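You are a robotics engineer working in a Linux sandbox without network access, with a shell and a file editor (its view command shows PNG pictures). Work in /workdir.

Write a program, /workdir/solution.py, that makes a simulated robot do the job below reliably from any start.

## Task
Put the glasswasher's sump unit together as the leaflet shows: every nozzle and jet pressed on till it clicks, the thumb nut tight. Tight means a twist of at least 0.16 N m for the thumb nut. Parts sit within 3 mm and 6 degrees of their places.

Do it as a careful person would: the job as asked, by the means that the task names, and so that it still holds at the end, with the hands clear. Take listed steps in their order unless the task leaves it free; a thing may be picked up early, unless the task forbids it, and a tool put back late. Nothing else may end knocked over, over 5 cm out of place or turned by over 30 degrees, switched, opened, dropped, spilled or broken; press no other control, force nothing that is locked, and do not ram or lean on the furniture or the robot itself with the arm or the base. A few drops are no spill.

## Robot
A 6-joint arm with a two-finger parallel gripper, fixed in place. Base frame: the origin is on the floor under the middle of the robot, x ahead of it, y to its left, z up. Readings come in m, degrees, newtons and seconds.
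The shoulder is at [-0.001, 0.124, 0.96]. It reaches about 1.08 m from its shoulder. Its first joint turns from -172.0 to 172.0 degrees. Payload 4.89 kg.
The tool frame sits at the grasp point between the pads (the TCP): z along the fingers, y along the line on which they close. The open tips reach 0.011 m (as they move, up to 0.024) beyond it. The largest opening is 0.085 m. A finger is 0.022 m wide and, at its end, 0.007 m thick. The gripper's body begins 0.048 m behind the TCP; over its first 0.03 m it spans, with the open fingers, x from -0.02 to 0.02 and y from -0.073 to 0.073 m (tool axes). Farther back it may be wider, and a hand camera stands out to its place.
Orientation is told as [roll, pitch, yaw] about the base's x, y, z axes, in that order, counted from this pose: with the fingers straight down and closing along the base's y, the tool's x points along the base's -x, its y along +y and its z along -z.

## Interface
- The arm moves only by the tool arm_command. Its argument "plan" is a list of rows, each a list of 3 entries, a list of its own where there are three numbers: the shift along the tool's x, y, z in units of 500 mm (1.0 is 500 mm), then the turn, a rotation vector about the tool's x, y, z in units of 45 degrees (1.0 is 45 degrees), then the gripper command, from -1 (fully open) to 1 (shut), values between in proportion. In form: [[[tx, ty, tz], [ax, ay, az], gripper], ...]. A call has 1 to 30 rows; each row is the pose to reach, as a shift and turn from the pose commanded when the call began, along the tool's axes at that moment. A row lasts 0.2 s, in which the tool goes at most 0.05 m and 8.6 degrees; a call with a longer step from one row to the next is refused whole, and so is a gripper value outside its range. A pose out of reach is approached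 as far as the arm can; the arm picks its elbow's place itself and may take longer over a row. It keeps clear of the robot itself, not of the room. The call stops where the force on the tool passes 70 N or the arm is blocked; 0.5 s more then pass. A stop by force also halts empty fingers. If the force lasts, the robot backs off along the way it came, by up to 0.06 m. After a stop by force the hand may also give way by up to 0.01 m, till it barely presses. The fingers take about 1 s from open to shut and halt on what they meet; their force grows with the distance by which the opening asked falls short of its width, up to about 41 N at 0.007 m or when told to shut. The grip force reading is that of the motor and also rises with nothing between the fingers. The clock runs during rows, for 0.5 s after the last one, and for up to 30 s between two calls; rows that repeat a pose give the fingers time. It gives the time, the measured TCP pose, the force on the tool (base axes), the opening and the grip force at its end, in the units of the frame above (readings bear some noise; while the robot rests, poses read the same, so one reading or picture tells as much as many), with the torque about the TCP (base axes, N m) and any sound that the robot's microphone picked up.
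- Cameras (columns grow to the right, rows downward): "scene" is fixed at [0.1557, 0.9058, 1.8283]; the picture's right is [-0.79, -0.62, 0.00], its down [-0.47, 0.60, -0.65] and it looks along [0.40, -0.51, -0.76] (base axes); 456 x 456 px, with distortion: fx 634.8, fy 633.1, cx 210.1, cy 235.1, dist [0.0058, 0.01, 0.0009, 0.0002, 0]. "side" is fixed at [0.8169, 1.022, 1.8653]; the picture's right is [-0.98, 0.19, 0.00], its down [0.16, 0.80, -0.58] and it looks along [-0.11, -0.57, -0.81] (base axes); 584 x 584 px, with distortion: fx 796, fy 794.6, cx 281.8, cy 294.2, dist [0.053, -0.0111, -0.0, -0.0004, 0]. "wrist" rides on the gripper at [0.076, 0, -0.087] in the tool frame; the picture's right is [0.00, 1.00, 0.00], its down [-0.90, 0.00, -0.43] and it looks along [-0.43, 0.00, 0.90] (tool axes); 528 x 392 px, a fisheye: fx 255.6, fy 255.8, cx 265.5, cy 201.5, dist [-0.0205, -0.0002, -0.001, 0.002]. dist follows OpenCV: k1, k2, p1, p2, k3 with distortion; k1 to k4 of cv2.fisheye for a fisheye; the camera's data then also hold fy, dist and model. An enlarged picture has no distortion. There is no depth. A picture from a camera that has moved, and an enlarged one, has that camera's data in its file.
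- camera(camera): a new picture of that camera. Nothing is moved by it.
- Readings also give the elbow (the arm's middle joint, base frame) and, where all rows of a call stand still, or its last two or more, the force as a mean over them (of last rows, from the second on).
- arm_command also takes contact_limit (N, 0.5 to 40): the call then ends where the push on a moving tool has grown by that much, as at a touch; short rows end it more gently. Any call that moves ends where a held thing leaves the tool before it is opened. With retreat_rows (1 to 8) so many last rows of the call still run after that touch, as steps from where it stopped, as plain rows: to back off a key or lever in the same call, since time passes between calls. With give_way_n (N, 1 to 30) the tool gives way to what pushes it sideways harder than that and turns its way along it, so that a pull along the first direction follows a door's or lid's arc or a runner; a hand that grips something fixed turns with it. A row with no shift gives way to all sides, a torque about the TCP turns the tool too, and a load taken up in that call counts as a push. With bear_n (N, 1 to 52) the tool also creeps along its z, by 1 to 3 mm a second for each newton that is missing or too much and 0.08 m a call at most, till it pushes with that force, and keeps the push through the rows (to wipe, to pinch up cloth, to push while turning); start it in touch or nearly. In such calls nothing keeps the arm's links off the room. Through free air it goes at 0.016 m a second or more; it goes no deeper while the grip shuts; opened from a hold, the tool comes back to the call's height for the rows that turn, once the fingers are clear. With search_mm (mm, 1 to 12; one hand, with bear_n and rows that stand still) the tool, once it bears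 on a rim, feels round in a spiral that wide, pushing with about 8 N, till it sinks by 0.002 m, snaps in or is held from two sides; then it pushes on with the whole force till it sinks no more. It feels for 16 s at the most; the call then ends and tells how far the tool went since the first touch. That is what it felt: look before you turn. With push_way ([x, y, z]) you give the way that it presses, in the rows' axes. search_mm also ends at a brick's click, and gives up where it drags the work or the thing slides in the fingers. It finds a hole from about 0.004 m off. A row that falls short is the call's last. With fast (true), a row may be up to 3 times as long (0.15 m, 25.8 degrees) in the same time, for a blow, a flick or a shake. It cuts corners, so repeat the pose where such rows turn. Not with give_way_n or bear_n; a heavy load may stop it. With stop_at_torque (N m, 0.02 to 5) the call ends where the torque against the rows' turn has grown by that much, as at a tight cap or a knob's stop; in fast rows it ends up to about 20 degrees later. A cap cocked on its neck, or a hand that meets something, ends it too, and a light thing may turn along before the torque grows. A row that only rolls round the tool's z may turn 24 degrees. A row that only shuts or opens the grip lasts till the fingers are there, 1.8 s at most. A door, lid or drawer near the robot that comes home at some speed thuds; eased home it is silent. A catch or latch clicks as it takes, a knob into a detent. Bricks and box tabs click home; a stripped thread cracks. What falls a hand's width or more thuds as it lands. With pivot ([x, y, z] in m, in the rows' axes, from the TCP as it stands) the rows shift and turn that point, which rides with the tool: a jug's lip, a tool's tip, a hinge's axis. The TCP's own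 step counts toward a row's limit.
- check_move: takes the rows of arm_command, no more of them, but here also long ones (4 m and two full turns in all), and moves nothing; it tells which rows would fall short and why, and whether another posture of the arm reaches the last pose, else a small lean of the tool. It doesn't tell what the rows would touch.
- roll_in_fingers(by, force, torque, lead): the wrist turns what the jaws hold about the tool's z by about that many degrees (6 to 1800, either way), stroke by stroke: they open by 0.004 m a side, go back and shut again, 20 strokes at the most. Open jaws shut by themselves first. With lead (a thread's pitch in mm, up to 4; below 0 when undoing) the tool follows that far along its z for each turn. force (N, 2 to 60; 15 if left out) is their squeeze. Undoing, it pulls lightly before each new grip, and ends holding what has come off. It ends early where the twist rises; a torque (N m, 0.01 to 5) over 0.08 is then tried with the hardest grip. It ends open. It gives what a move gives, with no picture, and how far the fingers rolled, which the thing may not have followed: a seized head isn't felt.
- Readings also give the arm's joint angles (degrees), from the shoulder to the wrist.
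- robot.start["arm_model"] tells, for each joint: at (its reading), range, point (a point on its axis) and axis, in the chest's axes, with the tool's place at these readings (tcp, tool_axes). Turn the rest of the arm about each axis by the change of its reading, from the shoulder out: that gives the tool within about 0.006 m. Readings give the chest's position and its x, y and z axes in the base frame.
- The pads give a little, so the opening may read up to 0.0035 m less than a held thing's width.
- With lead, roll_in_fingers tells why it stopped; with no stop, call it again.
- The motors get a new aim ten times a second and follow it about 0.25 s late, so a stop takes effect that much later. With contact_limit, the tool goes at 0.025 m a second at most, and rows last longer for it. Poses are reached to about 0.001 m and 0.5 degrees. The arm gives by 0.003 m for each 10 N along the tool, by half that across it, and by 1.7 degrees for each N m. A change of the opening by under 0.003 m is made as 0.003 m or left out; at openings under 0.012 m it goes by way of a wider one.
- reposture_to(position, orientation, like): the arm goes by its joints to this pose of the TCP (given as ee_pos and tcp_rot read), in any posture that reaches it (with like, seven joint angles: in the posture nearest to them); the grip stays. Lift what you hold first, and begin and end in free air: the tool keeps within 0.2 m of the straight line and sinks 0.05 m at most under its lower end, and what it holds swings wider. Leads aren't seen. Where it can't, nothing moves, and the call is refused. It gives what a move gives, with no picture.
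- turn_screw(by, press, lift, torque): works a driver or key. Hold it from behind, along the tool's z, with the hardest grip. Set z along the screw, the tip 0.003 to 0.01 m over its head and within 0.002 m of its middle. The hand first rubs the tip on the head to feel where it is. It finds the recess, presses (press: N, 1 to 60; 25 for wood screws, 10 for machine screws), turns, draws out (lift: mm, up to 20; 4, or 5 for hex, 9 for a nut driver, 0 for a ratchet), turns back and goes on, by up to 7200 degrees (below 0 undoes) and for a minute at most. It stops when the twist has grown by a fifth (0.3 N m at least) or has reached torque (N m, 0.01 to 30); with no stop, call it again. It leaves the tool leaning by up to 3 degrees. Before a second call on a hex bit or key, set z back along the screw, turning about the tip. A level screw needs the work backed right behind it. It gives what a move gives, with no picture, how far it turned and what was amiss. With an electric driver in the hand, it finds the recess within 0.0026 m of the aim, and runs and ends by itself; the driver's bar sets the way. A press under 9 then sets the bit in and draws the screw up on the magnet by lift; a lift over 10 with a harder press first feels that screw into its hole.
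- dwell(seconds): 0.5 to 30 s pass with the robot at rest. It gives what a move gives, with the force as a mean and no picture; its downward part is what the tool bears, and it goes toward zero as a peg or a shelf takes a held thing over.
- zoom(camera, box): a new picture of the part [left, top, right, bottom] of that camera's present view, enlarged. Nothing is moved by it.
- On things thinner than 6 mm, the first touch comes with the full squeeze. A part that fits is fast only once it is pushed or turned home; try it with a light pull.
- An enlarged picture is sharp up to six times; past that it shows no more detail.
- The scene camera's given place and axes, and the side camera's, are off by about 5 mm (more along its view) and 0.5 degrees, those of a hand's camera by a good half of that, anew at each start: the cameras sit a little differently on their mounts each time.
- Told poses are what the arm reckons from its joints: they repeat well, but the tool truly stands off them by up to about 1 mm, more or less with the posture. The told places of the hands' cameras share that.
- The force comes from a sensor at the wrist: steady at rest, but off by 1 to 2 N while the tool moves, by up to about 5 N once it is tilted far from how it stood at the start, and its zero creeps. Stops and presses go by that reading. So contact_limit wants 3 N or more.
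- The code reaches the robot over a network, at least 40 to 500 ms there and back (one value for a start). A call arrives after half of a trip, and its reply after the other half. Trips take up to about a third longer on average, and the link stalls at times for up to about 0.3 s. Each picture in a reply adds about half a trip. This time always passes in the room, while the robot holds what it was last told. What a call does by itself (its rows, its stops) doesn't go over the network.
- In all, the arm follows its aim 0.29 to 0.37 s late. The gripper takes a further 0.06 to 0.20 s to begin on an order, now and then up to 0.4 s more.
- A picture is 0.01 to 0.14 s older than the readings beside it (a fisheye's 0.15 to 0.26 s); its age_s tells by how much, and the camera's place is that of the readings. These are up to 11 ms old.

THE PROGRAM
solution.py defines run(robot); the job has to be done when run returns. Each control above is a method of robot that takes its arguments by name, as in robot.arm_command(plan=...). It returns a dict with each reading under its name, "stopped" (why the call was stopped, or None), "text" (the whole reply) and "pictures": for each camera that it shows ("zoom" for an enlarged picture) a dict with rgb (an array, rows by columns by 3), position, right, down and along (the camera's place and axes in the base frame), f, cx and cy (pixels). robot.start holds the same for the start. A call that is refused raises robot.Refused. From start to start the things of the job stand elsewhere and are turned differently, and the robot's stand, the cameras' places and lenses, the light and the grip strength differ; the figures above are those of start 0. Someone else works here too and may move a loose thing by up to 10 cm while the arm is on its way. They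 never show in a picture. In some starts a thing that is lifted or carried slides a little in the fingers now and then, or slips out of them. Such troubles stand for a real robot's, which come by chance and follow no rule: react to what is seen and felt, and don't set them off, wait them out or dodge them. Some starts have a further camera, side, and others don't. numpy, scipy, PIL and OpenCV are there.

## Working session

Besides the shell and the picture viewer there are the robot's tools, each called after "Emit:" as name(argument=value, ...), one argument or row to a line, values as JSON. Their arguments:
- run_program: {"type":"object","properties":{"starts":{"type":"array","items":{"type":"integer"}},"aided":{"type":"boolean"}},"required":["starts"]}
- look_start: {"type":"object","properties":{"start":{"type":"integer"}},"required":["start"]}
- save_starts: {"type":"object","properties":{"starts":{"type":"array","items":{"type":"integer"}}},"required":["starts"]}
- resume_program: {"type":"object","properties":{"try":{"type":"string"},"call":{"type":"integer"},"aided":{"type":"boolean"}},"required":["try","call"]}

Start 0 reads:
time_s: 0.0
ee_pos: [0.4247, 0.3306, 1.0643]
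tcp_rot: [0.1, -0.1, 0.0]
contact_force: [0.0, 0.0, 0.0]
moment: [0.0, 0.0, 0.0]
gripper_width: 0.0853
grip_force: 0.0
joint angles: [26.4, -1.5, 0.0, 103.1, 101.7, 90.0, 26.4]
elbow: [0.0469, 0.0011, 1.3851]
chest position: [0.0001, 0.0, 0.9598]
chest axes: [[1.0, 0.0, 0.0], [0.0, 1.0, 0.0], [0.0, 0.0, 1.0]]
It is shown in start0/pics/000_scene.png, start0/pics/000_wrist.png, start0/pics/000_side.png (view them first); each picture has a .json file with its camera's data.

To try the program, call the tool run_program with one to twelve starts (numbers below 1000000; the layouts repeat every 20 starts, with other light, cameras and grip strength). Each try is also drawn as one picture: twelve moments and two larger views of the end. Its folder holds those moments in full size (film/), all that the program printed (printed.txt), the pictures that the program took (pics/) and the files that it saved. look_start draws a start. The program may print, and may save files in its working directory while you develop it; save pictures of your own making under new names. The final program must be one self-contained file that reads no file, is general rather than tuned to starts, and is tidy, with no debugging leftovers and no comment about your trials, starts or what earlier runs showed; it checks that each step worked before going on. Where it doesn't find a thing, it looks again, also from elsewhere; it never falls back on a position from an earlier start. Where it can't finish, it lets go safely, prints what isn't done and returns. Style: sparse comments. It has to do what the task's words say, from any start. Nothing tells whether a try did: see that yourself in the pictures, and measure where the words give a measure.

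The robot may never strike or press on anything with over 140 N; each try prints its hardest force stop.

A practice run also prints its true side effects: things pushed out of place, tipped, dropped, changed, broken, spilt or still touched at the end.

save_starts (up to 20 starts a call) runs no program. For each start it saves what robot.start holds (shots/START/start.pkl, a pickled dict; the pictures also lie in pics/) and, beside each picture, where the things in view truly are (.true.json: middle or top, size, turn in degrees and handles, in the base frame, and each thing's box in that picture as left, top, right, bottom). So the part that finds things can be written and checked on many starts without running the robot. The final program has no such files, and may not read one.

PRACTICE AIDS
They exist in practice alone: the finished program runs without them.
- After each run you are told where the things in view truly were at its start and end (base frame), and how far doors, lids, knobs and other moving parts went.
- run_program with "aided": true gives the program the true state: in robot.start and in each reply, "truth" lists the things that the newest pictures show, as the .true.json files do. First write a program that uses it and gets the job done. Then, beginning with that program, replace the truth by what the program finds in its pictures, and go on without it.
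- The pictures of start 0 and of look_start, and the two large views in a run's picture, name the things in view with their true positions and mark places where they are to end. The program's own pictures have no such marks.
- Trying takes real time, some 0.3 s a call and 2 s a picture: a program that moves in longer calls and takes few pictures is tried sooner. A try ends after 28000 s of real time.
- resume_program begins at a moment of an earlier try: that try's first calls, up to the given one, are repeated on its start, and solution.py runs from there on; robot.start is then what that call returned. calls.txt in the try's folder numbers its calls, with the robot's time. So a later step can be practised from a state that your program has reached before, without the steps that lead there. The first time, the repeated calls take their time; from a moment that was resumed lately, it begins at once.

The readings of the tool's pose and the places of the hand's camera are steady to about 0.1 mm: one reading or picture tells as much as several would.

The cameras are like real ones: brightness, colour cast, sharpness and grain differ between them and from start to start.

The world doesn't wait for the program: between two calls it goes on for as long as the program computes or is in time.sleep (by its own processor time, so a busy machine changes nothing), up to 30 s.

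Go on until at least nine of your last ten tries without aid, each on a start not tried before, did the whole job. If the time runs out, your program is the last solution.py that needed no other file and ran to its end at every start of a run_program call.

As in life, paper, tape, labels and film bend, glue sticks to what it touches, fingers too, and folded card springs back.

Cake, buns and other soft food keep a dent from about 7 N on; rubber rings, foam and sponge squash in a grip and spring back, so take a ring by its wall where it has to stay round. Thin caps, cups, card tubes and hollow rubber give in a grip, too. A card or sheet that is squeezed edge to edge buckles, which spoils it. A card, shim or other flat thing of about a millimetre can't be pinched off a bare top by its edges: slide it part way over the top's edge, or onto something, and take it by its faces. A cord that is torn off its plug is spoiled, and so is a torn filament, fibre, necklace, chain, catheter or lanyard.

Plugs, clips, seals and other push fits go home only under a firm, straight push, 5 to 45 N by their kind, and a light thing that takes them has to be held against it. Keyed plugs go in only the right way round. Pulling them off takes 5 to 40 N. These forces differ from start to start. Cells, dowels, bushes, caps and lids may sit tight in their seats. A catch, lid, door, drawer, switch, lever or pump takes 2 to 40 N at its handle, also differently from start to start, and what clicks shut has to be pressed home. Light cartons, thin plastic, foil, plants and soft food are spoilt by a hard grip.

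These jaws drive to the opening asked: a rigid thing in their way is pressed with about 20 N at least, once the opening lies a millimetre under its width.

```bash
cd /workdir; ls -laR . | head -50; cat start0/pics/*.json; nproc; free -g; python3 -c "import cv2, scipy, numpy; print(cv2.__version__, scipy.__version__, numpy.__version__)"; pip list 2>/dev/null
```

```text
.:
total 16
drwxr-xr-x  4 agent agent 4096 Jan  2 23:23 .
drwxr-xr-x 22 root  root  4096 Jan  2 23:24 ..
drwxr-xr-x  2 agent agent 4096 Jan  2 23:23 pics
drwxr-xr-x  3 agent agent 4096 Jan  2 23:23 start0

./pics:
total 8
drwxr-xr-x 2 agent agent 4096 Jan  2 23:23 .
drwxr-xr-x 4 agent agent 4096 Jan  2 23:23 ..

./start0:
total 12
drwxr-xr-x 3 agent agent 4096 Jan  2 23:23 .
drwxr-xr-x 4 agent agent 4096 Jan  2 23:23 ..
drwxr-xr-x 2 agent agent 4096 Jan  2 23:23 pics

./start0/pics:
total 1120
drwxr-xr-x 2 agent agent   4096 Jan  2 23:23 .
drwxr-xr-x 3 agent agent   4096 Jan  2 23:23 ..
-rw-r--r-- 1 agent agent    273 Jan  1  1970 000_scene.json
-rw-r--r-- 1 agent agent 312594 Jan  1  1970 000_scene.png
-rw-r--r-- 1 agent agent    272 Jan  1  1970 000_side.json
-rw-r--r-- 1 agent agent 464149 Jan  1  1970 000_side.png
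-rw-r--r-- 1 agent agent    271 Jan  1  1970 000_wrist.json
-rw-r--r-- 1 agent agent 343466 Jan  1  1970 000_wrist.png
{"position": [0.1557, 0.9058, 1.8283], "right": [-0.788, -0.6156, 0.0], "down": [-0.4691, 0.6004, -0.6477], "along": [0.3987, -0.5104, -0.7619], "f": 634.8, "cx": 210.1, "cy": 235.1, "fy": 633.1, "dist": [0.0058, 0.01, 0.0009, 0.0002, 0], "model": "radial", "age_s": 0.112}{"position": [0.8169, 1.022, 1.8653], "right": [-0.9816, 0.1907, 0.0], "down": [0.1551, 0.7984, -0.5818], "along": [-0.111, -0.5711, -0.8133], "f": 796.0, "cx": 281.8, "cy": 294.2, "fy": 794.6, "dist": [0.053, -0.0111, -0.0, -0.0004, 0], "model": "radial", "age_s": 0.117}{"position": [0.3488, 0.3299, 1.1515], "right": [0.0003, 1.0, 0.0026], "down": [0.9018, -0.0014, 0.4322], "along": [0.4322, 0.0021, -0.9018], "f": 255.6, "cx": 265.5, "cy": 201.5, "fy": 255.8, "dist": [-0.0205, -0.0002, -0.001, 0.002], "model": "fisheye", "age_s": 0.238}2
               total        used        free      shared  buff/cache   available
Mem:               3           0           3           0           0           3
Swap:              0           0           0
4.12.0 1.16.1 2.3.5
```

View /workdir/start0/pics/000_scene.png

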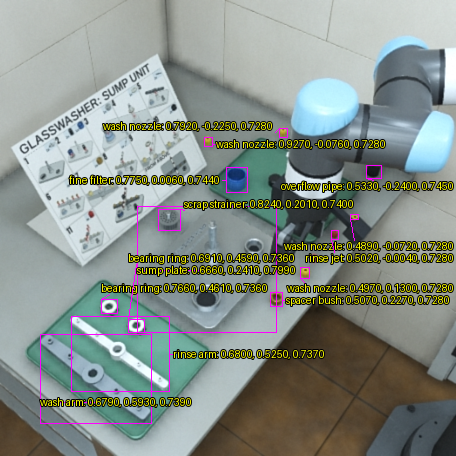

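View /workdir/start0/pics/000_wrist.png

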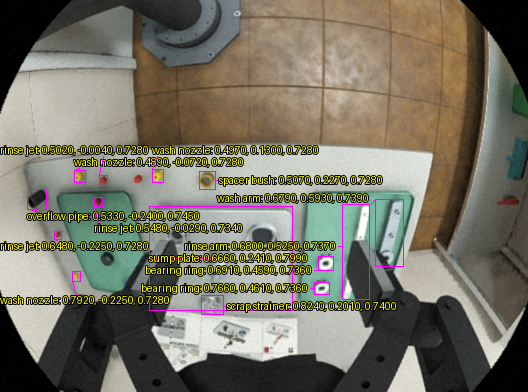

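View /workdir/start0/pics/000_side.png

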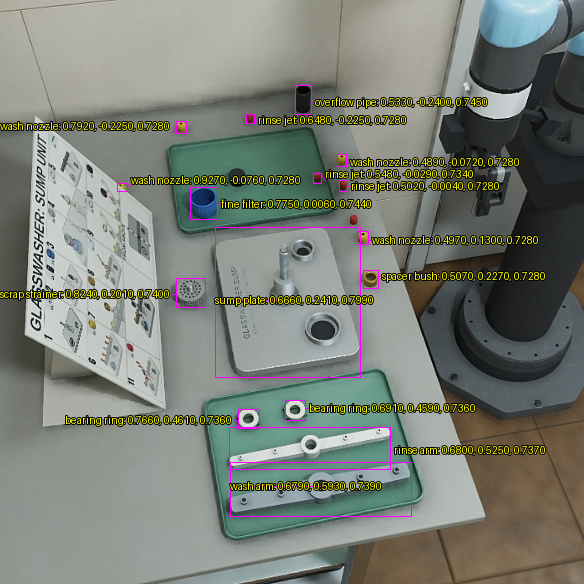

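Emit:
save_starts(
  starts=[0,1,2,3,4,5,6,7,8,9,10,11,12,13,14,15,16,17,18,19],
)

```text
shots/0: start.pkl, pics/000_scene.true.json, pics/000_wrist.true.json, pics/000_side.true.json
shots/1: start.pkl, pics/000_scene.true.json, pics/000_wrist.true.json, pics/000_side.true.json
shots/2: start.pkl, pics/000_scene.true.json, pics/000_wrist.true.json, pics/000_side.true.json
shots/3: start.pkl, pics/000_scene.true.json, pics/000_wrist.true.json, pics/000_side.true.json
shots/4: start.pkl, pics/000_scene.true.json, pics/000_wrist.true.json, pics/000_side.true.json
shots/5: start.pkl, pics/000_scene.true.json, pics/000_wrist.true.json, pics/000_side.true.json
shots/6: start.pkl, pics/000_scene.true.json, pics/000_wrist.true.json, pics/000_side.true.json
shots/7: start.pkl, pics/000_scene.true.json, pics/000_wrist.true.json, pics/000_side.true.json
shots/8: start.pkl, pics/000_scene.true.json, pics/000_wrist.true.json, pics/000_side.true.json
shots/9: start.pkl, pics/000_scene.true.json, pics/000_wrist.true.json, pics/000_side.true.json
shots/10: start.pkl, pics/000_scene.true.json, pics/000_wrist.true.json, pics/000_side.true.json
shots/11: start.pkl, pics/000_scene.true.json, pics/000_wrist.true.json, pics/000_side.true.json
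shots/12: start.pkl, pics/000_scene.true.json, pics/000_wrist.true.json, pics/000_side.true.json
shots/13: start.pkl, pics/000_scene.true.json, pics/000_wrist.true.json, pics/000_side.true.json
shots/14: start.pkl, pics/000_scene.true.json, pics/000_wrist.true.json, pics/000_side.true.json
shots/15: start.pkl, pics/000_scene.true.json, pics/000_wrist.true.json, pics/000_side.true.json
shots/16: start.pkl, pics/000_scene.true.json, pics/000_wrist.true.json, pics/000_side.true.json
shots/17: start.pkl, pics/000_scene.true.json, pics/000_wrist.true.json, pics/000_side.true.json
shots/18: start.pkl, pics/000_scene.true.json, pics/000_wrist.true.json, pics/000_side.true.json
shots/19: start.pkl, pics/000_scene.true.json, pics/000_wrist.true.json, pics/000_side.true.json
```

```bash
cd /workdir; ls shots shots/0 shots/0/pics; cat shots/0/pics/*side*.true.json; python3 -c "
import pickle
d=pickle.load(open('shots/0/start.pkl','rb'))
for k,v in d.items():
    if k!='pictures': print(k,':',v)
for k,v in d['pictures'].items(): print(k,{a:(b if a!='rgb' else b.shape) for a,b in v.items()})
"
```

```text
shots:
0
1
10
11
12
13
14
15
16
17
18
19
2
3
4
5
6
7
8
9

shots/0:
pics
start.pkl

shots/0/pics:
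000_scene.json
000_scene.png
000_scene.true.json
000_side.json
000_side.png
000_side.true.json
000_wrist.json
000_wrist.png
000_wrist.true.json
{"time_s": 0.0, "things": [{"name": "sump plate", "centre": [0.666, 0.241, 0.799], "size": [0.28, 0.21, 0.158], "yaw": -90.0, "tilt": 0, "foot_top_z": [0.72, 0.878], "box": [215, 227, 360, 377]}, {"name": "fine filter", "centre": [0.775, 0.006, 0.744], "size": [0.05, 0.05, 0.036], "yaw": -90.0, "tilt": 0, "foot_top_z": [0.726, 0.762], "box": [190, 187, 217, 219]}, {"name": "scrap strainer", "centre": [0.824, 0.201, 0.74], "size": [0.05, 0.05, 0.04], "yaw": -10.0, "tilt": 0, "foot_top_z": [0.72, 0.76], "box": [176, 278, 205, 307]}, {"name": "overflow pipe", "centre": [0.533, -0.24, 0.745], "size": [0.032, 0.032, 0.05], "yaw": -111.0, "tilt": 0, "foot_top_z": [0.72, 0.77], "box": [295, 85, 311, 114]}, {"name": "bearing ring", "centre": [0.766, 0.461, 0.736], "size": [0.032, 0.032, 0.005], "yaw": -89.0, "tilt": 0, "foot_top_z": [0.734, 0.739], "box": [238, 409, 259, 428]}, {"name": "wash arm", "centre": [0.679, 0.593, 0.739], "size": [0.27, 0.041, 0.026], "yaw": -179.0, "tilt": 0, "foot_top_z": [0.726, 0.752], "box": [230, 462, 411, 516]}, {"name": "spacer bush", "centre": [0.507, 0.227, 0.728], "size": [0.026, 0.026, 0.016], "yaw": 177.0, "tilt": 0, "foot_top_z": [0.72, 0.736], "box": [363, 270, 378, 288]}, {"name": "rinse arm", "centre": [0.68, 0.525, 0.737], "size": [0.25, 0.031, 0.022], "yaw": -179.0, "tilt": 0, "foot_top_z": [0.726, 0.748], "box": [229, 427, 390, 469]}, {"name": "bearing ring", "centre": [0.691, 0.459, 0.736], "size": [0.032, 0.032, 0.005], "yaw": -89.0, "tilt": 0, "foot_top_z": [0.734, 0.739], "box": [285, 400, 305, 420]}, {"name": "wash nozzle", "centre": [0.792, -0.225, 0.728], "size": [0.02, 0.02, 0.016], "yaw":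 -5.0, "tilt": 0, "foot_top_z": [0.72, 0.736], "box": [176, 121, 186, 133]}, {"name": "wash nozzle", "centre": [0.489, -0.072, 0.728], "size": [0.02, 0.02, 0.016], "yaw": 21.0, "tilt": 0, "foot_top_z": [0.72, 0.736], "box": [337, 154, 346, 166]}, {"name": "wash nozzle", "centre": [0.497, 0.13, 0.728], "size": [0.02, 0.02, 0.016], "yaw": 137.0, "tilt": 0, "foot_top_z": [0.72, 0.736], "box": [357, 231, 368, 244]}, {"name": "wash nozzle", "centre": [0.927, -0.076, 0.728], "size": [0.02, 0.02, 0.016], "yaw": 100.0, "tilt": 0, "foot_top_z": [0.72, 0.736], "box": [117, 183, 127, 191]}, {"name": "rinse jet", "centre": [0.502, -0.004, 0.728], "size": [0.015, 0.015, 0.016], "yaw": 46.0, "tilt": 0, "foot_top_z": [0.72, 0.736], "box": [339, 180, 347, 191]}, {"name": "rinse jet", "centre": [0.548, -0.029, 0.734], "size": [0.015, 0.015, 0.016], "yaw": 91.0, "tilt": 0, "foot_top_z": [0.726, 0.742], "box": [313, 173, 321, 183]}, {"name": "rinse jet", "centre": [0.648, -0.225, 0.728], "size": [0.015, 0.015, 0.016], "yaw": 67.0, "tilt": 0, "foot_top_z": [0.72, 0.736], "box": [246, 114, 254, 123]}]}stopped : None
text : time_s: 0.0
ee_pos: [0.4247, 0.3306, 1.0643]
tcp_rot: [0.1, -0.1, 0.0]
contact_force: [0.0, 0.0, 0.0]
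moment: [0.0, 0.0, 0.0]
gripper_width: 0.0853
grip_force: 0.0
joint angles: [26.4, -1.5, 0.0, 103.1, 101.7, 90.0, 26.4]
elbow: [0.0469, 0.0011, 1.3851]
chest position: [0.0001, 0.0, 0.9598]
chest axes: [[1.0, 0.0, 0.0], [0.0, 1.0, 0.0], [0.0, 0.0, 1.0]]
time_s : 0.0
ee_pos : [0.4247, 0.3306, 1.0643]
tcp_rot : [0.1, -0.1, 0.0]
contact_force : [0.0, 0.0, 0.0]
moment : [0.0, 0.0, 0.0]
gripper_width : 0.0853
grip_force : 0.0
joint angles : [26.4, -1.5, 0.0, 103.1, 101.7, 90.0, 26.4]
elbow : [0.0469, 0.0011, 1.3851]
chest position : [0.0001, 0.0, 0.9598]
chest axes : [[1.0, 0.0, 0.0], [0.0, 1.0, 0.0], [0.0, 0.0, 1.0]]
arm_model : {'at': [26.35, -1.49, 0.0, 103.06, 101.68, 89.96, 26.37], 'range': [[-170.0, 170.0], [-95.0, 112.0], [0.0, 0.0], [2.0, 164.0], [-66.0, 273.0], [-170.0, 170.0], [-175.0, 175.0]], 'point': [[0.06, 0.0, 0.0], [-0.0013, 0.1237, 0.0], [-0.0013, 0.1237, 0.0], [0.047, 0.0014, 0.4249], [0.3911, 0.1718, 0.3462], [0.3347, 0.2856, 0.3462], [0.4245, 0.3302, 0.2464]], 'axis': [[0.0, 0.0, 1.0], [-0.4439, 0.8961, 0.0], [0.0, 0.0, 0.0], [-0.4439, 0.8961, 0.0], [0.4439, -0.8961, 0.0], [-0.8961, -0.4439, -0.0018], [0.0012, 0.0015, -1.0]], 'slides': [False, False, False, False, False, False, False], 'tcp': [0.4247, 0.3304, 0.1043], 'tool_axes': [[-1.0, 0.0003, -0.0012], [0.0003, 1.0, 0.0015], [0.0012, 0.0015, -1.0]]}
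scene {'position': array([0.1557, 0.9058, 1.8283]), 'right': array([-0.788 , -0.6156,  0.    ]), 'down': array([-0.4691,  0.6004, -0.6477]), 'along': array([ 0.3987, -0.5104, -0.7619]), 'f': 634.8, 'cx': 210.1, 'cy': 235.1, 'fy': 633.1, 'dist': array([0.0058, 0.01  , 0.0009, 0.0002, 0.    ]), 'model': 'radial', 'age_s': 0.112, 'rgb': (456, 456, 3)}
wrist {'position': array([0.3488, 0.3299, 1.1515]), 'right': array([3.0e-04, 1.0e+00, 2.6e-03]), 'down': array([ 0.9018, -0.0014,  0.4322]), 'along': array([ 0.4322,  0.0021, -0.9018]), 'f': 255.6, 'cx': 265.5, 'cy': 201.5, 'fy': 255.8, 'dist': array([-0.0205, -0.0002, -0.001 ,  0.002 ]), 'model': 'fisheye', 'age_s': 0.238, 'rgb': (392, 528, 3)}
side {'position': array([0.8169, 1.022 , 1.8653]), 'right': array([-0.9816,  0.1907,  0.    ]), 'down': array([ 0.1551,  0.7984, -0.5818]), 'along': array([-0.111 , -0.5711, -0.8133]), 'f': 796.0, 'cx': 281.8, 'cy': 294.2, 'fy': 794.6, 'dist': array([ 0.053 , -0.0111, -0.    , -0.0004,  0.    ]), 'model': 'radial', 'age_s': 0.117, 'rgb': (584, 584, 3)}
```

```bash
cd /workdir; mkdir -p dev; python3 -c "
import pickle, cv2, numpy as np
ims=[];im2=[];im3=[]
for s in range(20):
    d=pickle.load(open(f'shots/{s}/start.pkl','rb'))
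    p=d['pictures']
    print(s,d['ee_pos'],d['tcp_rot'],d['chest position'],d['joint angles'],[(k,v['rgb'].shape[:2],v['f'],v['model'],np.round(v['position'],2).tolist()) for k,v in p.items()])
    ims.append(cv2.resize(p['scene']['rgb'],(480,480)))
    im2.append(cv2.resize(p['side']['rgb'],(480,480)))
    im3.append(cv2.resize(p['wrist']['rgb'],(480,360)))
for n,I in (('scene',ims),('side',im2),('wrist',im3)):
  for j in range(2):
    g=np.vstack([np.hstack((I[j*12:]+I)[r*4:r*4+4]) for r in range(3 if j==0 else 2)])
    cv2.imwrite(f'dev/{n}{j}.png',g[...,::-1])
"
```

```text
0 [0.4247, 0.3306, 1.0643] [0.1, -0.1, 0.0] [0.0001, 0.0, 0.9598] [26.4, -1.5, 0.0, 103.1, 101.7, 90.0, 26.4] [('scene', (456, 456), 634.8, 'radial', [0.16, 0.91, 1.83]), ('wrist', (392, 528), 255.6, 'fisheye', [0.35, 0.33, 1.15]), ('side', (584, 584), 796.0, 'radial', [0.82, 1.02, 1.87])]
1 [0.3902, 0.2061, 1.0368] [0.0, 0.0, 0.0] [0.0, -0.0001, 0.96] [11.9, -15.9, 0.0, 119.1, 103.2, 90.0, 11.8] [('scene', (456, 456), 653.3, 'radial', [0.26, 1.04, 1.68]), ('wrist', (392, 528), 255.6, 'fisheye', [0.31, 0.21, 1.12]), ('side', (584, 584), 574.5, 'radial', [0.96, 0.78, 1.47])]
2 [0.3983, -0.395, 0.9858] [-0.1, 0.0, 0.0] [0.0, -0.0, 0.96] [-64.3, 5.7, 0.0, 107.6, 113.4, 90.0, -64.4] [('scene', (456, 456), 577.4, 'radial', [0.24, 0.5, 1.72]), ('wrist', (392, 528), 255.6, 'fisheye', [0.32, -0.4, 1.07]), ('side', (584, 584), 775.8, 'radial', [0.81, 0.87, 1.85])]
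3 [0.4169, -0.2258, 1.0136] [0.0, 0.0, 0.0] [-0.0001, -0.0001, 0.9601] [-50.8, -9.7, 0.0, 118.1, 108.3, 90.0, -50.8] [('scene', (456, 456), 552.2, 'radial', [0.25, 0.9, 1.39]), ('wrist', (392, 528), 255.6, 'fisheye', [0.34, -0.23, 1.1]), ('side', (584, 584), 796.0, 'radial', [0.03, 1.43, 1.89])]
4 [0.6115, -0.0378, 0.9934] [0.0, 0.0, 0.0] [0.0, -0.0001, 0.9602] [-18.0, 9.7, 0.0, 101.8, 111.5, 90.0, -18.0] [('scene', (456, 456), 653.3, 'radial', [0.2, 0.84, 1.89]), ('wrist', (392, 528), 255.6, 'fisheye', [0.54, -0.04, 1.08]), ('side', (584, 584), 576.0, 'radial', [0.82, 0.83, 1.4])]
5 [0.3657, 0.3645, 1.0438] [0.0, 0.0, 0.1] [-0.0001, 0.0001, 0.9601] [33.7, -3.1, 0.0, 107.7, 104.6, 90.1, 33.6] [('scene', (456, 456), 653.3, 'radial', [-0.17, 1.35, 1.84]), ('wrist', (392, 528), 255.6, 'fisheye', [0.29, 0.36, 1.13]), ('side', (584, 584), 624.1, 'radial', [0.46, 0.87, 1.51])]
6 [0.5631, -0.1284, 1.0283] [-0.1, 0.0, 0.1] [-0.0, -0.0001, 0.9599] [-29.2, 3.6, 0.0, 103.3, 106.9, 90.1, -29.3] [('scene', (456, 456), 566.7, 'radial', [0.33, 0.74, 1.57]), ('wrist', (392, 528), 255.6, 'fisheye', [0.49, -0.13, 1.12]), ('side', (584, 584), 796.0, 'radial', [0.17, 1.25, 2.09])]
7 [0.4241, -0.2205, 1.0253] [0.0, 0.0, 0.0] [-0.0, -0.0, 0.9598] [-49.5, -9.7, 0.0, 116.3, 106.5, 90.0, -49.5] [('scene', (456, 456), 477.7, 'radial', [0.03, 0.63, 1.51]), ('wrist', (392, 528), 255.6, 'fisheye', [0.35, -0.22, 1.11]), ('side', (584, 584), 796.0, 'radial', [-0.37, 1.07, 1.98])]
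8 [0.2064, -0.4449, 1.0512] [-0.1, 0.0, 0.1] [0.0001, 0.0001, 0.96] [-88.4, -4.4, 0.0, 107.8, 103.5, 90.0, -88.5] [('scene', (456, 456), 460.8, 'radial', [0.77, 0.16, 1.65]), ('wrist', (392, 528), 255.6, 'fisheye', [0.13, -0.45, 1.14]), ('side', (584, 584), 796.0, 'radial', [1.3, 0.48, 1.57])]
9 [0.4739, -0.3148, 1.0149] [0.0, 0.0, -0.1] [-0.0, 0.0001, 0.9601] [-52.2, 4.3, 0.0, 104.6, 108.9, 90.0, -52.1] [('scene', (456, 456), 621.2, 'radial', [0.13, 0.93, 1.68]), ('wrist', (392, 528), 255.6, 'fisheye', [0.4, -0.32, 1.1]), ('side', (584, 584), 795.4, 'radial', [0.96, 1.03, 1.68])]
10 [0.3909, -0.2294, 1.074] [0.0, 0.0, 0.0] [-0.0001, -0.0001, 0.96] [-54.2, -14.8, 0.0, 112.8, 98.0, 90.0, -54.2] [('scene', (456, 456), 653.3, 'radial', [0.15, 1.04, 1.54]), ('wrist', (392, 528), 255.6, 'fisheye', [0.32, -0.23, 1.16]), ('side', (584, 584), 796.0, 'radial', [1.0, 1.1, 1.54])]
11 [0.5545, 0.0806, 1.0165] [-0.1, -0.1, -0.1] [-0.0001, 0.0001, 0.9598] [-6.2, 1.6, 0.0, 107.2, 108.9, 90.1, -6.1] [('scene', (456, 456), 424.7, 'radial', [0.29, 0.71, 1.57]), ('wrist', (392, 528), 255.6, 'fisheye', [0.48, 0.08, 1.1]), ('side', (584, 584), 796.0, 'radial', [0.1, 1.22, 2.09])]
12 [0.4582, 0.2441, 1.0373] [0.0, 0.0, 0.1] [0.0001, 0.0001, 0.96] [14.8, -4.1, 0.0, 109.5, 105.4, 90.0, 14.7] [('scene', (456, 456), 452.4, 'radial', [0.96, 0.69, 1.57]), ('wrist', (392, 528), 255.6, 'fisheye', [0.38, 0.24, 1.12]), ('side', (584, 584), 590.5, 'radial', [0.21, 0.82, 1.49])]
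13 [0.5506, 0.2372, 1.0705] [0.0, 0.0, 0.0] [0.0001, -0.0001, 0.96] [11.6, 5.7, 0.0, 94.6, 100.4, 90.0, 11.6] [('scene', (456, 456), 501.5, 'radial', [0.09, 0.53, 1.38]), ('wrist', (392, 528), 255.6, 'fisheye', [0.47, 0.24, 1.16]), ('side', (584, 584), 597.6, 'radial', [1.0, 0.57, 1.38])]
14 [0.5468, 0.1732, 1.0277] [0.0, 0.0, 0.0] [-0.0, 0.0, 0.9601] [4.6, 3.2, 0.0, 103.7, 107.0, 90.0, 4.6] [('scene', (456, 456), 653.3, 'radial', [0.07, 1.31, 1.97]), ('wrist', (392, 528), 255.6, 'fisheye', [0.47, 0.17, 1.12]), ('side', (584, 584), 516.2, 'radial', [0.34, 0.83, 1.45])]
15 [0.228, -0.5891, 0.9953] [0.1, 0.1, 0.1] [0.0002, -0.0, 0.9601] [-86.7, 17.5, 0.0, 91.6, 109.0, 90.1, -86.8] [('scene', (456, 456), 653.3, 'radial', [0.81, 0.65, 1.52]), ('wrist', (392, 528), 255.6, 'fisheye', [0.15, -0.59, 1.08]), ('side', (584, 584), 709.8, 'radial', [0.97, 0.19, 1.91])]
16 [0.5599, 0.0081, 1.0638] [0.0, 0.1, -0.2] [0.0, 0.0001, 0.9599] [-14.6, -0.2, 0.0, 101.8, 101.5, 90.1, -14.4] [('scene', (456, 456), 414.8, 'radial', [0.22, 0.71, 1.65]), ('wrist', (392, 528), 255.6, 'fisheye', [0.48, 0.01, 1.15]), ('side', (584, 584), 528.5, 'radial', [1.06, 0.48, 1.65])]
17 [0.5096, -0.2149, 1.0631] [0.1, 0.0, 0.1] [0.0001, 0.0001, 0.96] [-41.2, -0.5, 0.0, 102.2, 101.7, 89.9, -41.3] [('scene', (456, 456), 653.3, 'radial', [0.2, 1.04, 1.66]), ('wrist', (392, 528), 255.6, 'fisheye', [0.43, -0.22, 1.15]), ('side', (584, 584), 796.0, 'radial', [-0.39, 1.06, 1.89])]
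18 [0.4856, -0.0673, 1.0446] [0.0, 0.0, 0.0] [-0.0001, 0.0002, 0.96] [-27.1, -9.6, 0.0, 113.3, 103.6, 90.0, -27.1] [('scene', (456, 456), 624.1, 'radial', [0.24, 0.7, 1.98]), ('wrist', (392, 528), 255.6, 'fisheye', [0.41, -0.07, 1.13]), ('side', (584, 584), 528.6, 'radial', [1.0, 0.52, 1.61])]
19 [0.4491, 0.0023, 0.9984] [0.0, -0.1, -0.1] [0.0002, 0.0, 0.9598] [-19.8, -14.2, 0.0, 123.8, 109.7, 90.0, -19.8] [('scene', (456, 456), 548.8, 'radial', [0.7, 0.27, 1.66]), ('wrist', (392, 528), 255.6, 'fisheye', [0.37, 0.0, 1.09]), ('side', (584, 584), 564.0, 'radial', [1.08, -0.43, 1.66])]
```

View /workdir/dev/side0.png

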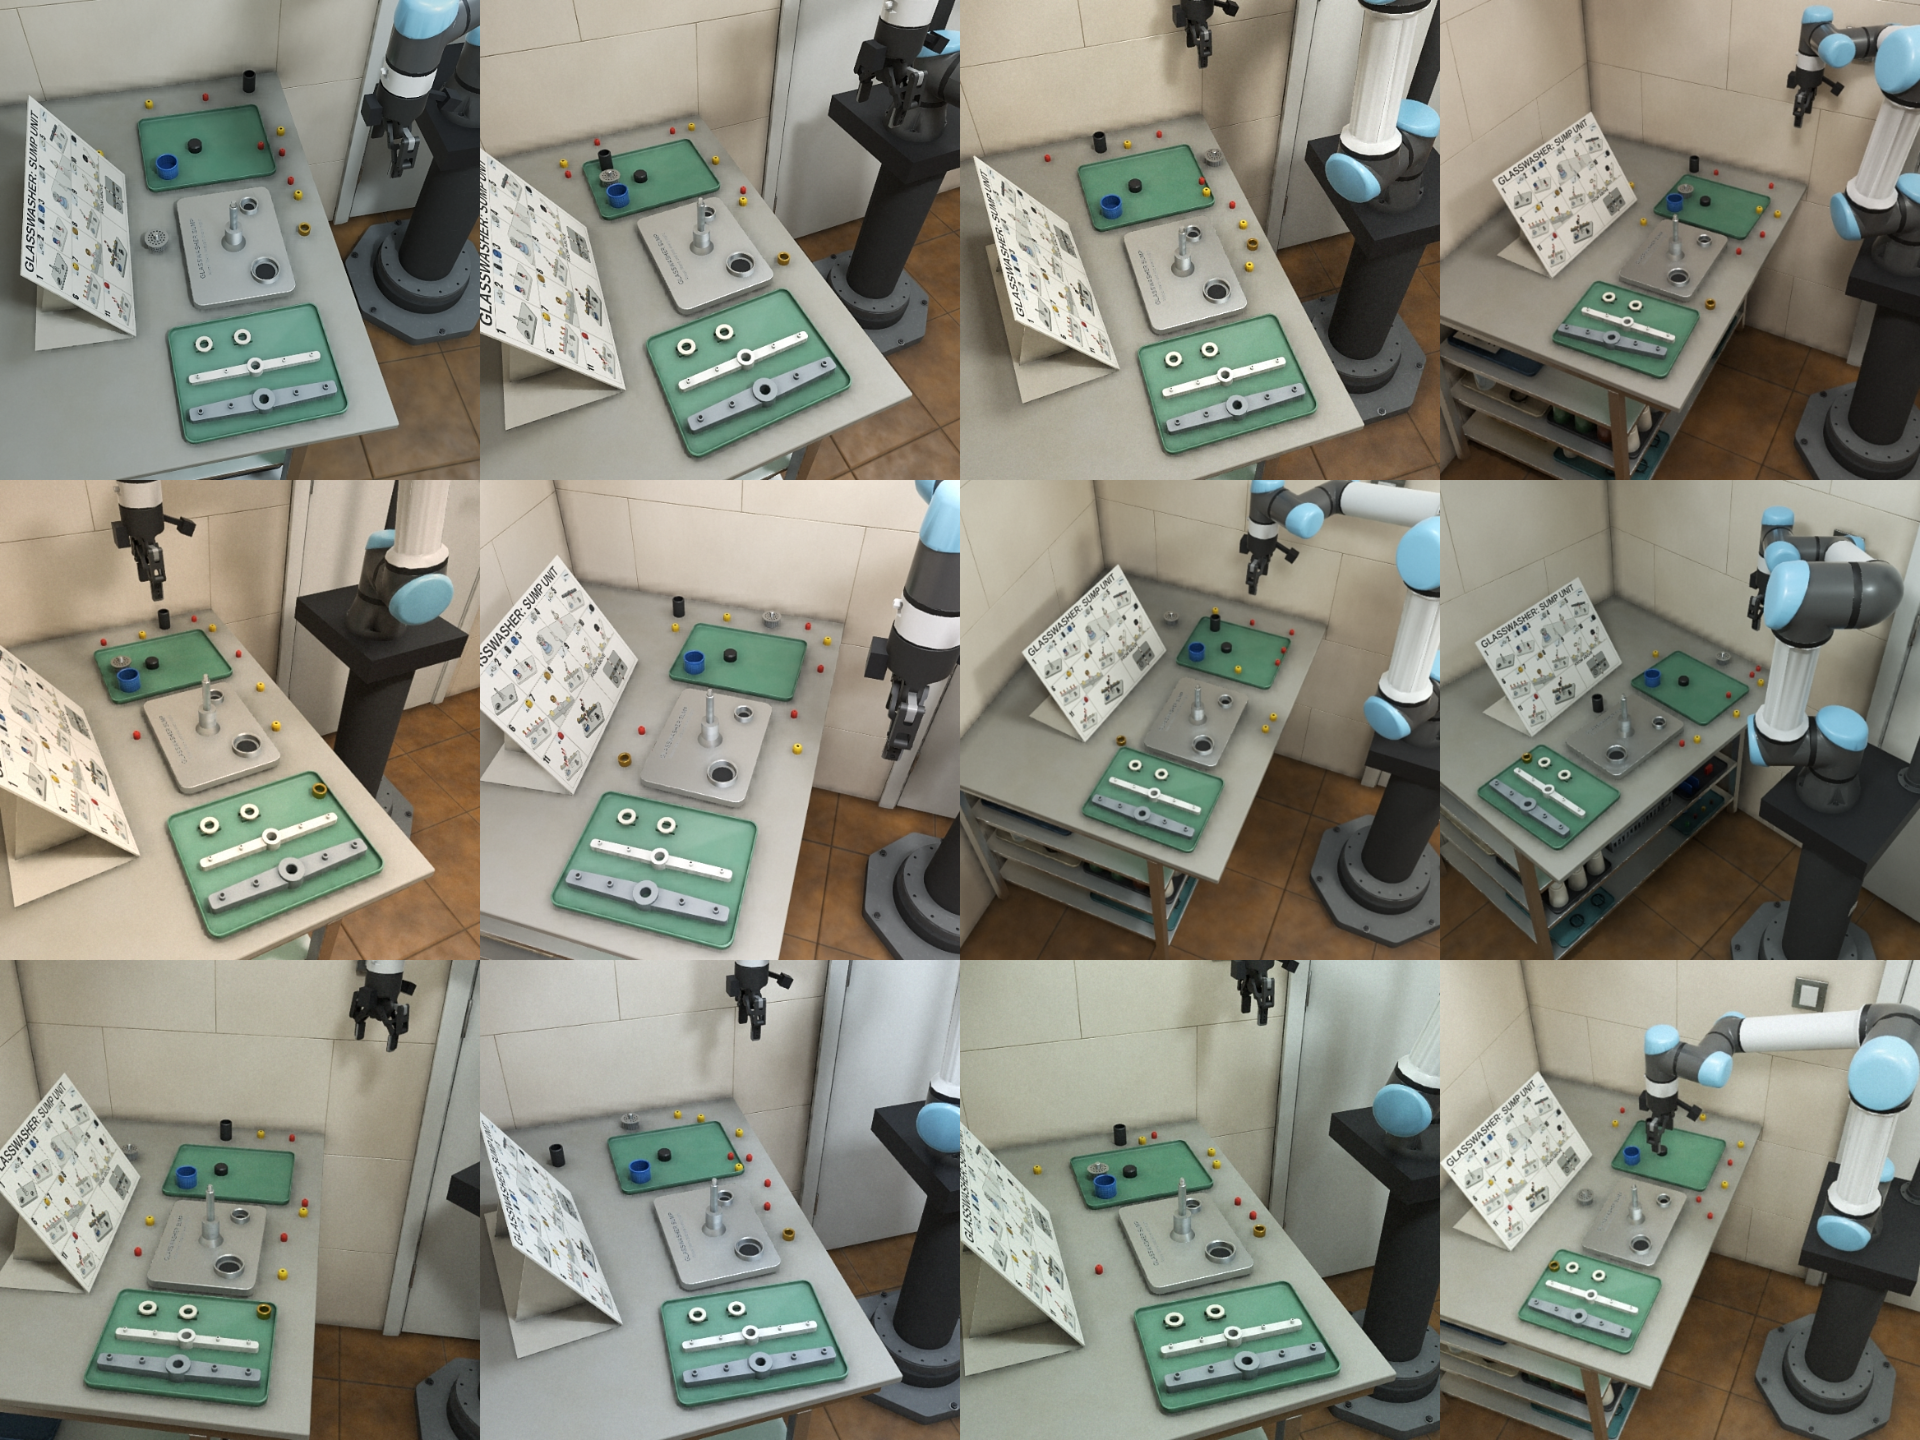

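```bash
cd /workdir; cat > dev/truth.py <<'E'
import json,glob,numpy as np
def truth(s):
    out=[]
    for f in sorted(glob.glob(f'/workdir/shots/{s}/pics/*.true.json')):
        for t in json.load(open(f))['things']:
            if not any(o['name']==t['name'] and np.allclose(o['centre'],t['centre'],atol=0.004) for o in out): out.append(t)
    return out
if __name__=='__main__':
    import collections
    D=collections.defaultdict(list)
    for s in range(20):
        for t in truth(s): D[t['name']].append((s,t))
    for n,L in D.items():
        print('==',n,len(L), set(tuple(t['size']) for s,t in L), set(k for s,t in L for k in t))
        if 'jet' in n or 'nozzle' in n:
            for s in range(20):
                print(s,[t['centre'] for q,t in L if q==s])
        else:
            print('; '.join(f"{s}:{t['centre']} {t['yaw']:.0f}" for s,t in L))
E
python3 dev/truth.py
```

```text
== sump plate 20 {(0.28, 0.21, 0.158)} {'size', 'box', 'name', 'centre', 'yaw', 'tilt', 'foot_top_z'}
0:[0.666, 0.241, 0.799] -90; 1:[0.704, 0.136, 0.799] -88; 2:[0.567, 0.034, 0.799] -90; 3:[0.617, 0.184, 0.799] -90; 4:[0.567, 0.134, 0.799] -90; 5:[0.667, 0.184, 0.799] -90; 6:[0.621, 0.151, 0.799] -90; 7:[0.617, 0.134, 0.799] -90; 8:[0.686, -0.403, 0.799] -135; 9:[0.664, 0.045, 0.799] -90; 10:[0.667, 0.084, 0.799] -90; 11:[0.617, 0.134, 0.799] -90; 12:[0.567, 0.234, 0.799] -90; 13:[0.556, -0.051, 0.799] -90; 14:[0.748, 0.194, 0.799] -93; 15:[0.496, -0.377, 0.799] -135; 16:[0.617, 0.234, 0.799] -90; 17:[0.667, 0.034, 0.799] -90; 18:[0.617, 0.084, 0.799] -90; 19:[0.603, -0.256, 0.799] -136
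== fine filter 20 {(0.05, 0.05, 0.036)} {'size', 'box', 'name', 'centre', 'yaw', 'tilt', 'foot_top_z'}
0:[0.775, 0.006, 0.744] -90; 1:[0.825, -0.094, 0.744] -90; 2:[0.675, -0.194, 0.744] -90; 3:[0.723, -0.036, 0.744] -92; 4:[0.675, -0.094, 0.744] -90; 5:[0.775, -0.044, 0.744] -90; 6:[0.725, -0.094, 0.744] -90; 7:[0.725, -0.094, 0.744] -90; 8:[0.592, -0.634, 0.744] -135; 9:[0.775, -0.194, 0.744] -90; 10:[0.775, -0.144, 0.744] -90; 11:[0.725, -0.094, 0.744] -90; 12:[0.675, 0.006, 0.744] -90; 13:[0.675, -0.294, 0.744] -90; 14:[0.875, -0.044, 0.744] -90; 15:[0.411, -0.614, 0.744] -135; 16:[0.725, 0.006, 0.744] -90; 17:[0.775, -0.194, 0.744] -90; 18:[0.725, -0.144, 0.744] -90; 19:[0.517, -0.508, 0.744] -135
== scrap strainer 20 {(0.05, 0.05, 0.04)} {'size', 'box', 'name', 'centre', 'yaw', 'tilt', 'foot_top_z'}
0:[0.824, 0.201, 0.74] -10; 1:[0.825, -0.168, 0.746] -90; 2:[0.382, -0.293, 0.74] -103; 3:[0.721, -0.11, 0.746] -92; 4:[0.675, -0.168, 0.746] -90; 5:[0.637, -0.287, 0.74] -122; 6:[0.862, -0.217, 0.74] -150; 7:[0.634, -0.328, 0.74] 22; 8:[0.633, -0.833, 0.74] 164; 9:[0.753, -0.424, 0.74] 83; 10:[0.775, -0.218, 0.746] -90; 11:[0.785, 0.105, 0.74] 66; 12:[0.675, -0.068, 0.746] -90; 13:[0.614, -0.539, 0.74] -111; 14:[0.974, -0.258, 0.74] 1; 15:[0.111, -0.653, 0.74] -157; 16:[0.736, -0.223, 0.74] -13; 17:[0.659, -0.424, 0.74] -34; 18:[0.845, -0.301, 0.74] 78; 19:[0.465, -0.561, 0.746] -135
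== overflow pipe 20 {(0.032, 0.032, 0.05)} {'size', 'box', 'name', 'centre', 'yaw', 'tilt', 'foot_top_z'}
0:[0.533, -0.24, 0.745] -111; 1:[0.819, -0.232, 0.751] -90; 2:[0.651, -0.43, 0.745] 73; 3:[0.759, -0.261, 0.745] -85; 4:[0.512, -0.339, 0.745] -6; 5:[0.889, -0.261, 0.745] 167; 6:[0.719, -0.232, 0.751] -90; 7:[0.762, 0.102, 0.745] -17; 8:[0.377, -0.768, 0.745] 26; 9:[0.955, -0.311, 0.745] 18; 10:[0.683, -0.376, 0.745] -101; 11:[0.719, -0.232, 0.751] -90; 12:[0.669, -0.132, 0.751] -90; 13:[0.399, -0.333, 0.745] 154; 14:[0.684, -0.268, 0.745] -95; 15:[0.309, -0.708, 0.751] -135; 16:[0.494, -0.229, 0.745] 117; 17:[0.769, -0.332, 0.751] -90; 18:[0.761, -0.008, 0.745] -98; 19:[0.288, -0.595, 0.745] -114
== bearing ring 40 {(0.032, 0.032, 0.005)} {'size', 'box', 'name', 'centre', 'yaw', 'tilt', 'foot_top_z'}
0:[0.766, 0.461, 0.736] -89; 0:[0.691, 0.459, 0.736] -89; 1:[0.821, 0.35, 0.736] -89; 1:[0.746, 0.349, 0.736] -89; 2:[0.65, 0.243, 0.736] -91; 2:[0.575, 0.244, 0.736] -91; 3:[0.7, 0.402, 0.736] -88; 3:[0.625, 0.399, 0.736] -88; 4:[0.654, 0.361, 0.736] -91; 4:[0.579, 0.363, 0.736] -91; 5:[0.758, 0.405, 0.736] -88; 5:[0.683, 0.403, 0.736] -88; 6:[0.712, 0.358, 0.736] -90; 6:[0.637, 0.358, 0.736] -90; 7:[0.698, 0.359, 0.736] -87; 7:[0.623, 0.355, 0.736] -87; 8:[0.891, -0.313, 0.736] -135; 8:[0.837, -0.261, 0.736] -135; 9:[0.759, 0.258, 0.736] -95; 9:[0.684, 0.264, 0.736] -95; 10:[0.757, 0.307, 0.736] -93; 10:[0.682, 0.311, 0.736] -93; 11:[0.708, 0.343, 0.736] -90; 11:[0.633, 0.343, 0.736] -90; 12:[0.672, 0.455, 0.736] -91; 12:[0.597, 0.456, 0.736] -91; 13:[0.687, 0.166, 0.736] -88; 13:[0.612, 0.162, 0.736] -88; 14:[0.868, 0.409, 0.736] -91; 14:[0.793, 0.41, 0.736] -91; 15:[0.699, -0.278, 0.736] -137; 15:[0.648, -0.223, 0.736] -137; 16:[0.733, 0.442, 0.736] -89; 16:[0.658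, 0.441, 0.736] -89; 17:[0.754, 0.254, 0.736] -86; 17:[0.679, 0.249, 0.736] -86; 18:[0.729, 0.304, 0.736] -92; 18:[0.654, 0.306, 0.736] -92; 19:[0.827, -0.18, 0.736] -135; 19:[0.774, -0.127, 0.736] -135
== wash arm 20 {(0.27, 0.041, 0.026)} {'size', 'box', 'name', 'centre', 'yaw', 'tilt', 'foot_top_z'}
0:[0.679, 0.593, 0.739] -179; 1:[0.733, 0.482, 0.739] -179; 2:[0.567, 0.379, 0.739] 179; 3:[0.619, 0.529, 0.739] -172; 4:[0.571, 0.497, 0.739] 179; 5:[0.669, 0.536, 0.739] -178; 6:[0.627, 0.492, 0.739] 180; 7:[0.606, 0.488, 0.739] -177; 8:[0.925, -0.158, 0.739] 135; 9:[0.685, 0.398, 0.739] 175; 10:[0.679, 0.446, 0.739] 177; 11:[0.622, 0.477, 0.739] -180; 12:[0.59, 0.59, 0.739] 179; 13:[0.596, 0.296, 0.739] -178; 14:[0.786, 0.545, 0.739] 179; 15:[0.74, -0.125, 0.739] 133; 16:[0.646, 0.575, 0.739] -179; 17:[0.66, 0.382, 0.739] -176; 18:[0.648, 0.44, 0.739] 178; 19:[0.862, -0.025, 0.739] 135
== spacer bush 20 {(0.026, 0.026, 0.016)} {'size', 'box', 'name', 'centre', 'yaw', 'tilt', 'foot_top_z'}
0:[0.507, 0.227, 0.728] 177; 1:[0.552, 0.225, 0.728] -87; 2:[0.391, 0.006, 0.728] -146; 3:[0.46, 0.306, 0.728] -68; 4:[0.44, 0.369, 0.734] -122; 5:[0.82, 0.275, 0.728] -159; 6:[0.786, 0.293, 0.728] -17; 7:[0.746, 0.379, 0.734] -67; 8:[0.726, -0.18, 0.734] -85; 9:[0.511, 0.092, 0.728] -160; 10:[0.504, 0.106, 0.728] 157; 11:[0.754, 0.355, 0.734] 18; 12:[0.723, 0.265, 0.728] -166; 13:[0.473, 0.128, 0.734] -131; 14:[0.91, 0.292, 0.728] -48; 15:[0.368, -0.273, 0.728] -49; 16:[0.514, 0.425, 0.734] -103; 17:[0.745, 0.46, 0.728] -153; 18:[0.765, 0.144, 0.728] -135; 19:[0.473, -0.151, 0.728] 103
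== rinse arm 20 {(0.25, 0.031, 0.022)} {'size', 'box', 'name', 'centre', 'yaw', 'tilt', 'foot_top_z'}
0:[0.68, 0.525, 0.737] -179; 1:[0.734, 0.415, 0.737] -179; 2:[0.566, 0.311, 0.737] 179; 3:[0.612, 0.465, 0.737] -178; 4:[0.57, 0.429, 0.737] 179; 5:[0.671, 0.468, 0.737] -178; 6:[0.627, 0.424, 0.737] 180; 7:[0.61, 0.42, 0.737] -177; 8:[0.877, -0.207, 0.737] 135; 9:[0.679, 0.33, 0.737] 175; 10:[0.676, 0.378, 0.737] 177; 11:[0.623, 0.409, 0.737] -180; 12:[0.589, 0.522, 0.737] 179; 13:[0.599, 0.228, 0.737] -178; 14:[0.785, 0.477, 0.737] 179; 15:[0.69, -0.171, 0.737] 133; 16:[0.647, 0.507, 0.737] -179; 17:[0.665, 0.314, 0.737] -176; 18:[0.646, 0.372, 0.737] 178; 19:[0.814, -0.073, 0.737] 135
== wash nozzle 80 {(0.02, 0.02, 0.016)} {'size', 'box', 'name', 'centre', 'yaw', 'tilt', 'foot_top_z'}
0 [[0.792, -0.225, 0.728], [0.489, -0.072, 0.728], [0.497, 0.13, 0.728], [0.927, -0.076, 0.728]]
1 [[0.547, -0.154, 0.728], [0.552, 0.024, 0.728], [0.547, -0.328, 0.728], [0.918, -0.295, 0.728]]
2 [[0.44, -0.183, 0.734], [0.581, -0.421, 0.728], [0.421, 0.064, 0.728], [0.389, -0.059, 0.728]]
3 [[0.485, -0.127, 0.734], [0.774, 0.071, 0.728], [0.899, -0.082, 0.728], [0.431, -0.138, 0.728]]
4 [[0.393, 0.032, 0.728], [0.395, -0.269, 0.728], [0.425, 0.171, 0.728], [0.585, -0.309, 0.728]]
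5 [[0.757, -0.275, 0.728], [0.875, -0.19, 0.728], [0.491, 0.147, 0.728], [0.481, -0.242, 0.728]]
6 [[0.587, -0.081, 0.734], [0.44, 0.103, 0.728], [0.75, -0.314, 0.728], [0.433, 0.054, 0.728]]
7 [[0.819, -0.21, 0.728], [0.458, 0.012, 0.728], [0.441, -0.148, 0.728], [0.475, -0.316, 0.728]]
8 [[0.741, -0.555, 0.728], [0.625, -0.245, 0.728], [0.451, -0.378, 0.728], [0.296, -0.719, 0.728]]
9 [[0.491, -0.308, 0.728], [0.542, -0.156, 0.734], [0.568, -0.401, 0.728], [0.624, -0.436, 0.728]]
10 [[0.49, -0.182, 0.728], [0.48, -0.243, 0.728], [0.629, -0.359, 0.728], [0.908, -0.297, 0.728]]
11 [[0.43, -0.09, 0.728], [0.588, -0.358, 0.728], [0.841, -0.23, 0.728], [0.436, -0.275, 0.728]]
12 [[0.784, -0.102, 0.728], [0.655, -0.23, 0.728], [0.419, 0.25, 0.728], [0.618, -0.215, 0.728]]
13 [[0.745, -0.003, 0.728], [0.742, -0.088, 0.728], [0.414, -0.185, 0.728], [0.79, -0.5, 0.728]]
14 [[0.65, -0.084, 0.734], [0.593, -0.043, 0.728], [0.58, -0.088, 0.728], [0.648, -0.147, 0.734]]
15 [[0.094, -0.537, 0.728], [0.56, -0.548, 0.728], [0.214, -0.497, 0.734], [0.252, -0.812, 0.728]]
16 [[0.665, -0.212, 0.728], [0.598, -0.231, 0.728], [0.477, 0.173, 0.728], [0.446, -0.161, 0.728]]
17 [[0.484, 0.03, 0.728], [0.532, -0.002, 0.728], [0.49, -0.041, 0.728], [0.504, -0.194, 0.728]]
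18 [[0.462, -0.133, 0.728], [0.585, -0.366, 0.728], [0.437, -0.326, 0.728], [0.528, -0.376, 0.728]]
19 [[0.52, -0.707, 0.728], [0.162, -0.452, 0.728], [0.391, -0.23, 0.728], [0.245, -0.455, 0.734]]
== rinse jet 60 {(0.015, 0.015, 0.016)} {'size', 'box', 'name', 'centre', 'yaw', 'tilt', 'foot_top_z'}
0 [[0.502, -0.004, 0.728], [0.548, -0.029, 0.734], [0.648, -0.225, 0.728]]
1 [[0.604, -0.331, 0.728], [0.815, -0.358, 0.728], [0.533, -0.015, 0.728]]
2 [[0.439, -0.224, 0.734], [0.391, -0.128, 0.728], [0.489, -0.436, 0.728]]
3 [[0.438, -0.025, 0.728], [0.472, 0.076, 0.728], [0.685, -0.272, 0.728]]
4 [[0.424, -0.339, 0.728], [0.69, -0.314, 0.728], [0.706, 0.079, 0.728]]
5 [[0.482, -0.126, 0.728], [0.539, -0.294, 0.728], [0.819, 0.188, 0.728]]
6 [[0.49, -0.308, 0.728], [0.487, -0.212, 0.734], [0.488, -0.154, 0.734]]
7 [[0.523, -0.37, 0.728], [0.508, -0.196, 0.734], [0.479, 0.052, 0.728]]
8 [[0.817, -0.477, 0.728], [0.421, -0.404, 0.728], [0.242, -0.654, 0.728]]
9 [[0.492, -0.09, 0.728], [0.522, -0.011, 0.728], [0.546, -0.208, 0.734]]
10 [[0.849, 0.119, 0.728], [0.493, 0.047, 0.728], [0.591, -0.378, 0.728]]
11 [[0.443, -0.187, 0.728], [0.482, -0.009, 0.728], [0.432, 0.039, 0.728]]
12 [[0.394, 0.009, 0.728], [0.384, 0.049, 0.728], [0.415, 0.184, 0.728]]
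13 [[0.835, -0.354, 0.728], [0.383, -0.096, 0.728], [0.458, -0.433, 0.734]]
14 [[0.608, 0.305, 0.728], [0.944, 0.169, 0.728], [0.59, -0.127, 0.728]]
15 [[0.295, -0.373, 0.728], [0.2, -0.766, 0.728], [0.172, -0.488, 0.728]]
16 [[0.452, 0.219, 0.728], [0.457, 0.366, 0.728], [0.488, -0.117, 0.734]]
17 [[0.865, 0.039, 0.728], [0.503, -0.085, 0.728], [0.491, -0.296, 0.728]]
18 [[0.69, -0.403, 0.728], [0.456, -0.05, 0.728], [0.47, -0.01, 0.728]]
19 [[0.675, -0.393, 0.728], [0.726, -0.411, 0.728], [0.278, -0.428, 0.734]]
```

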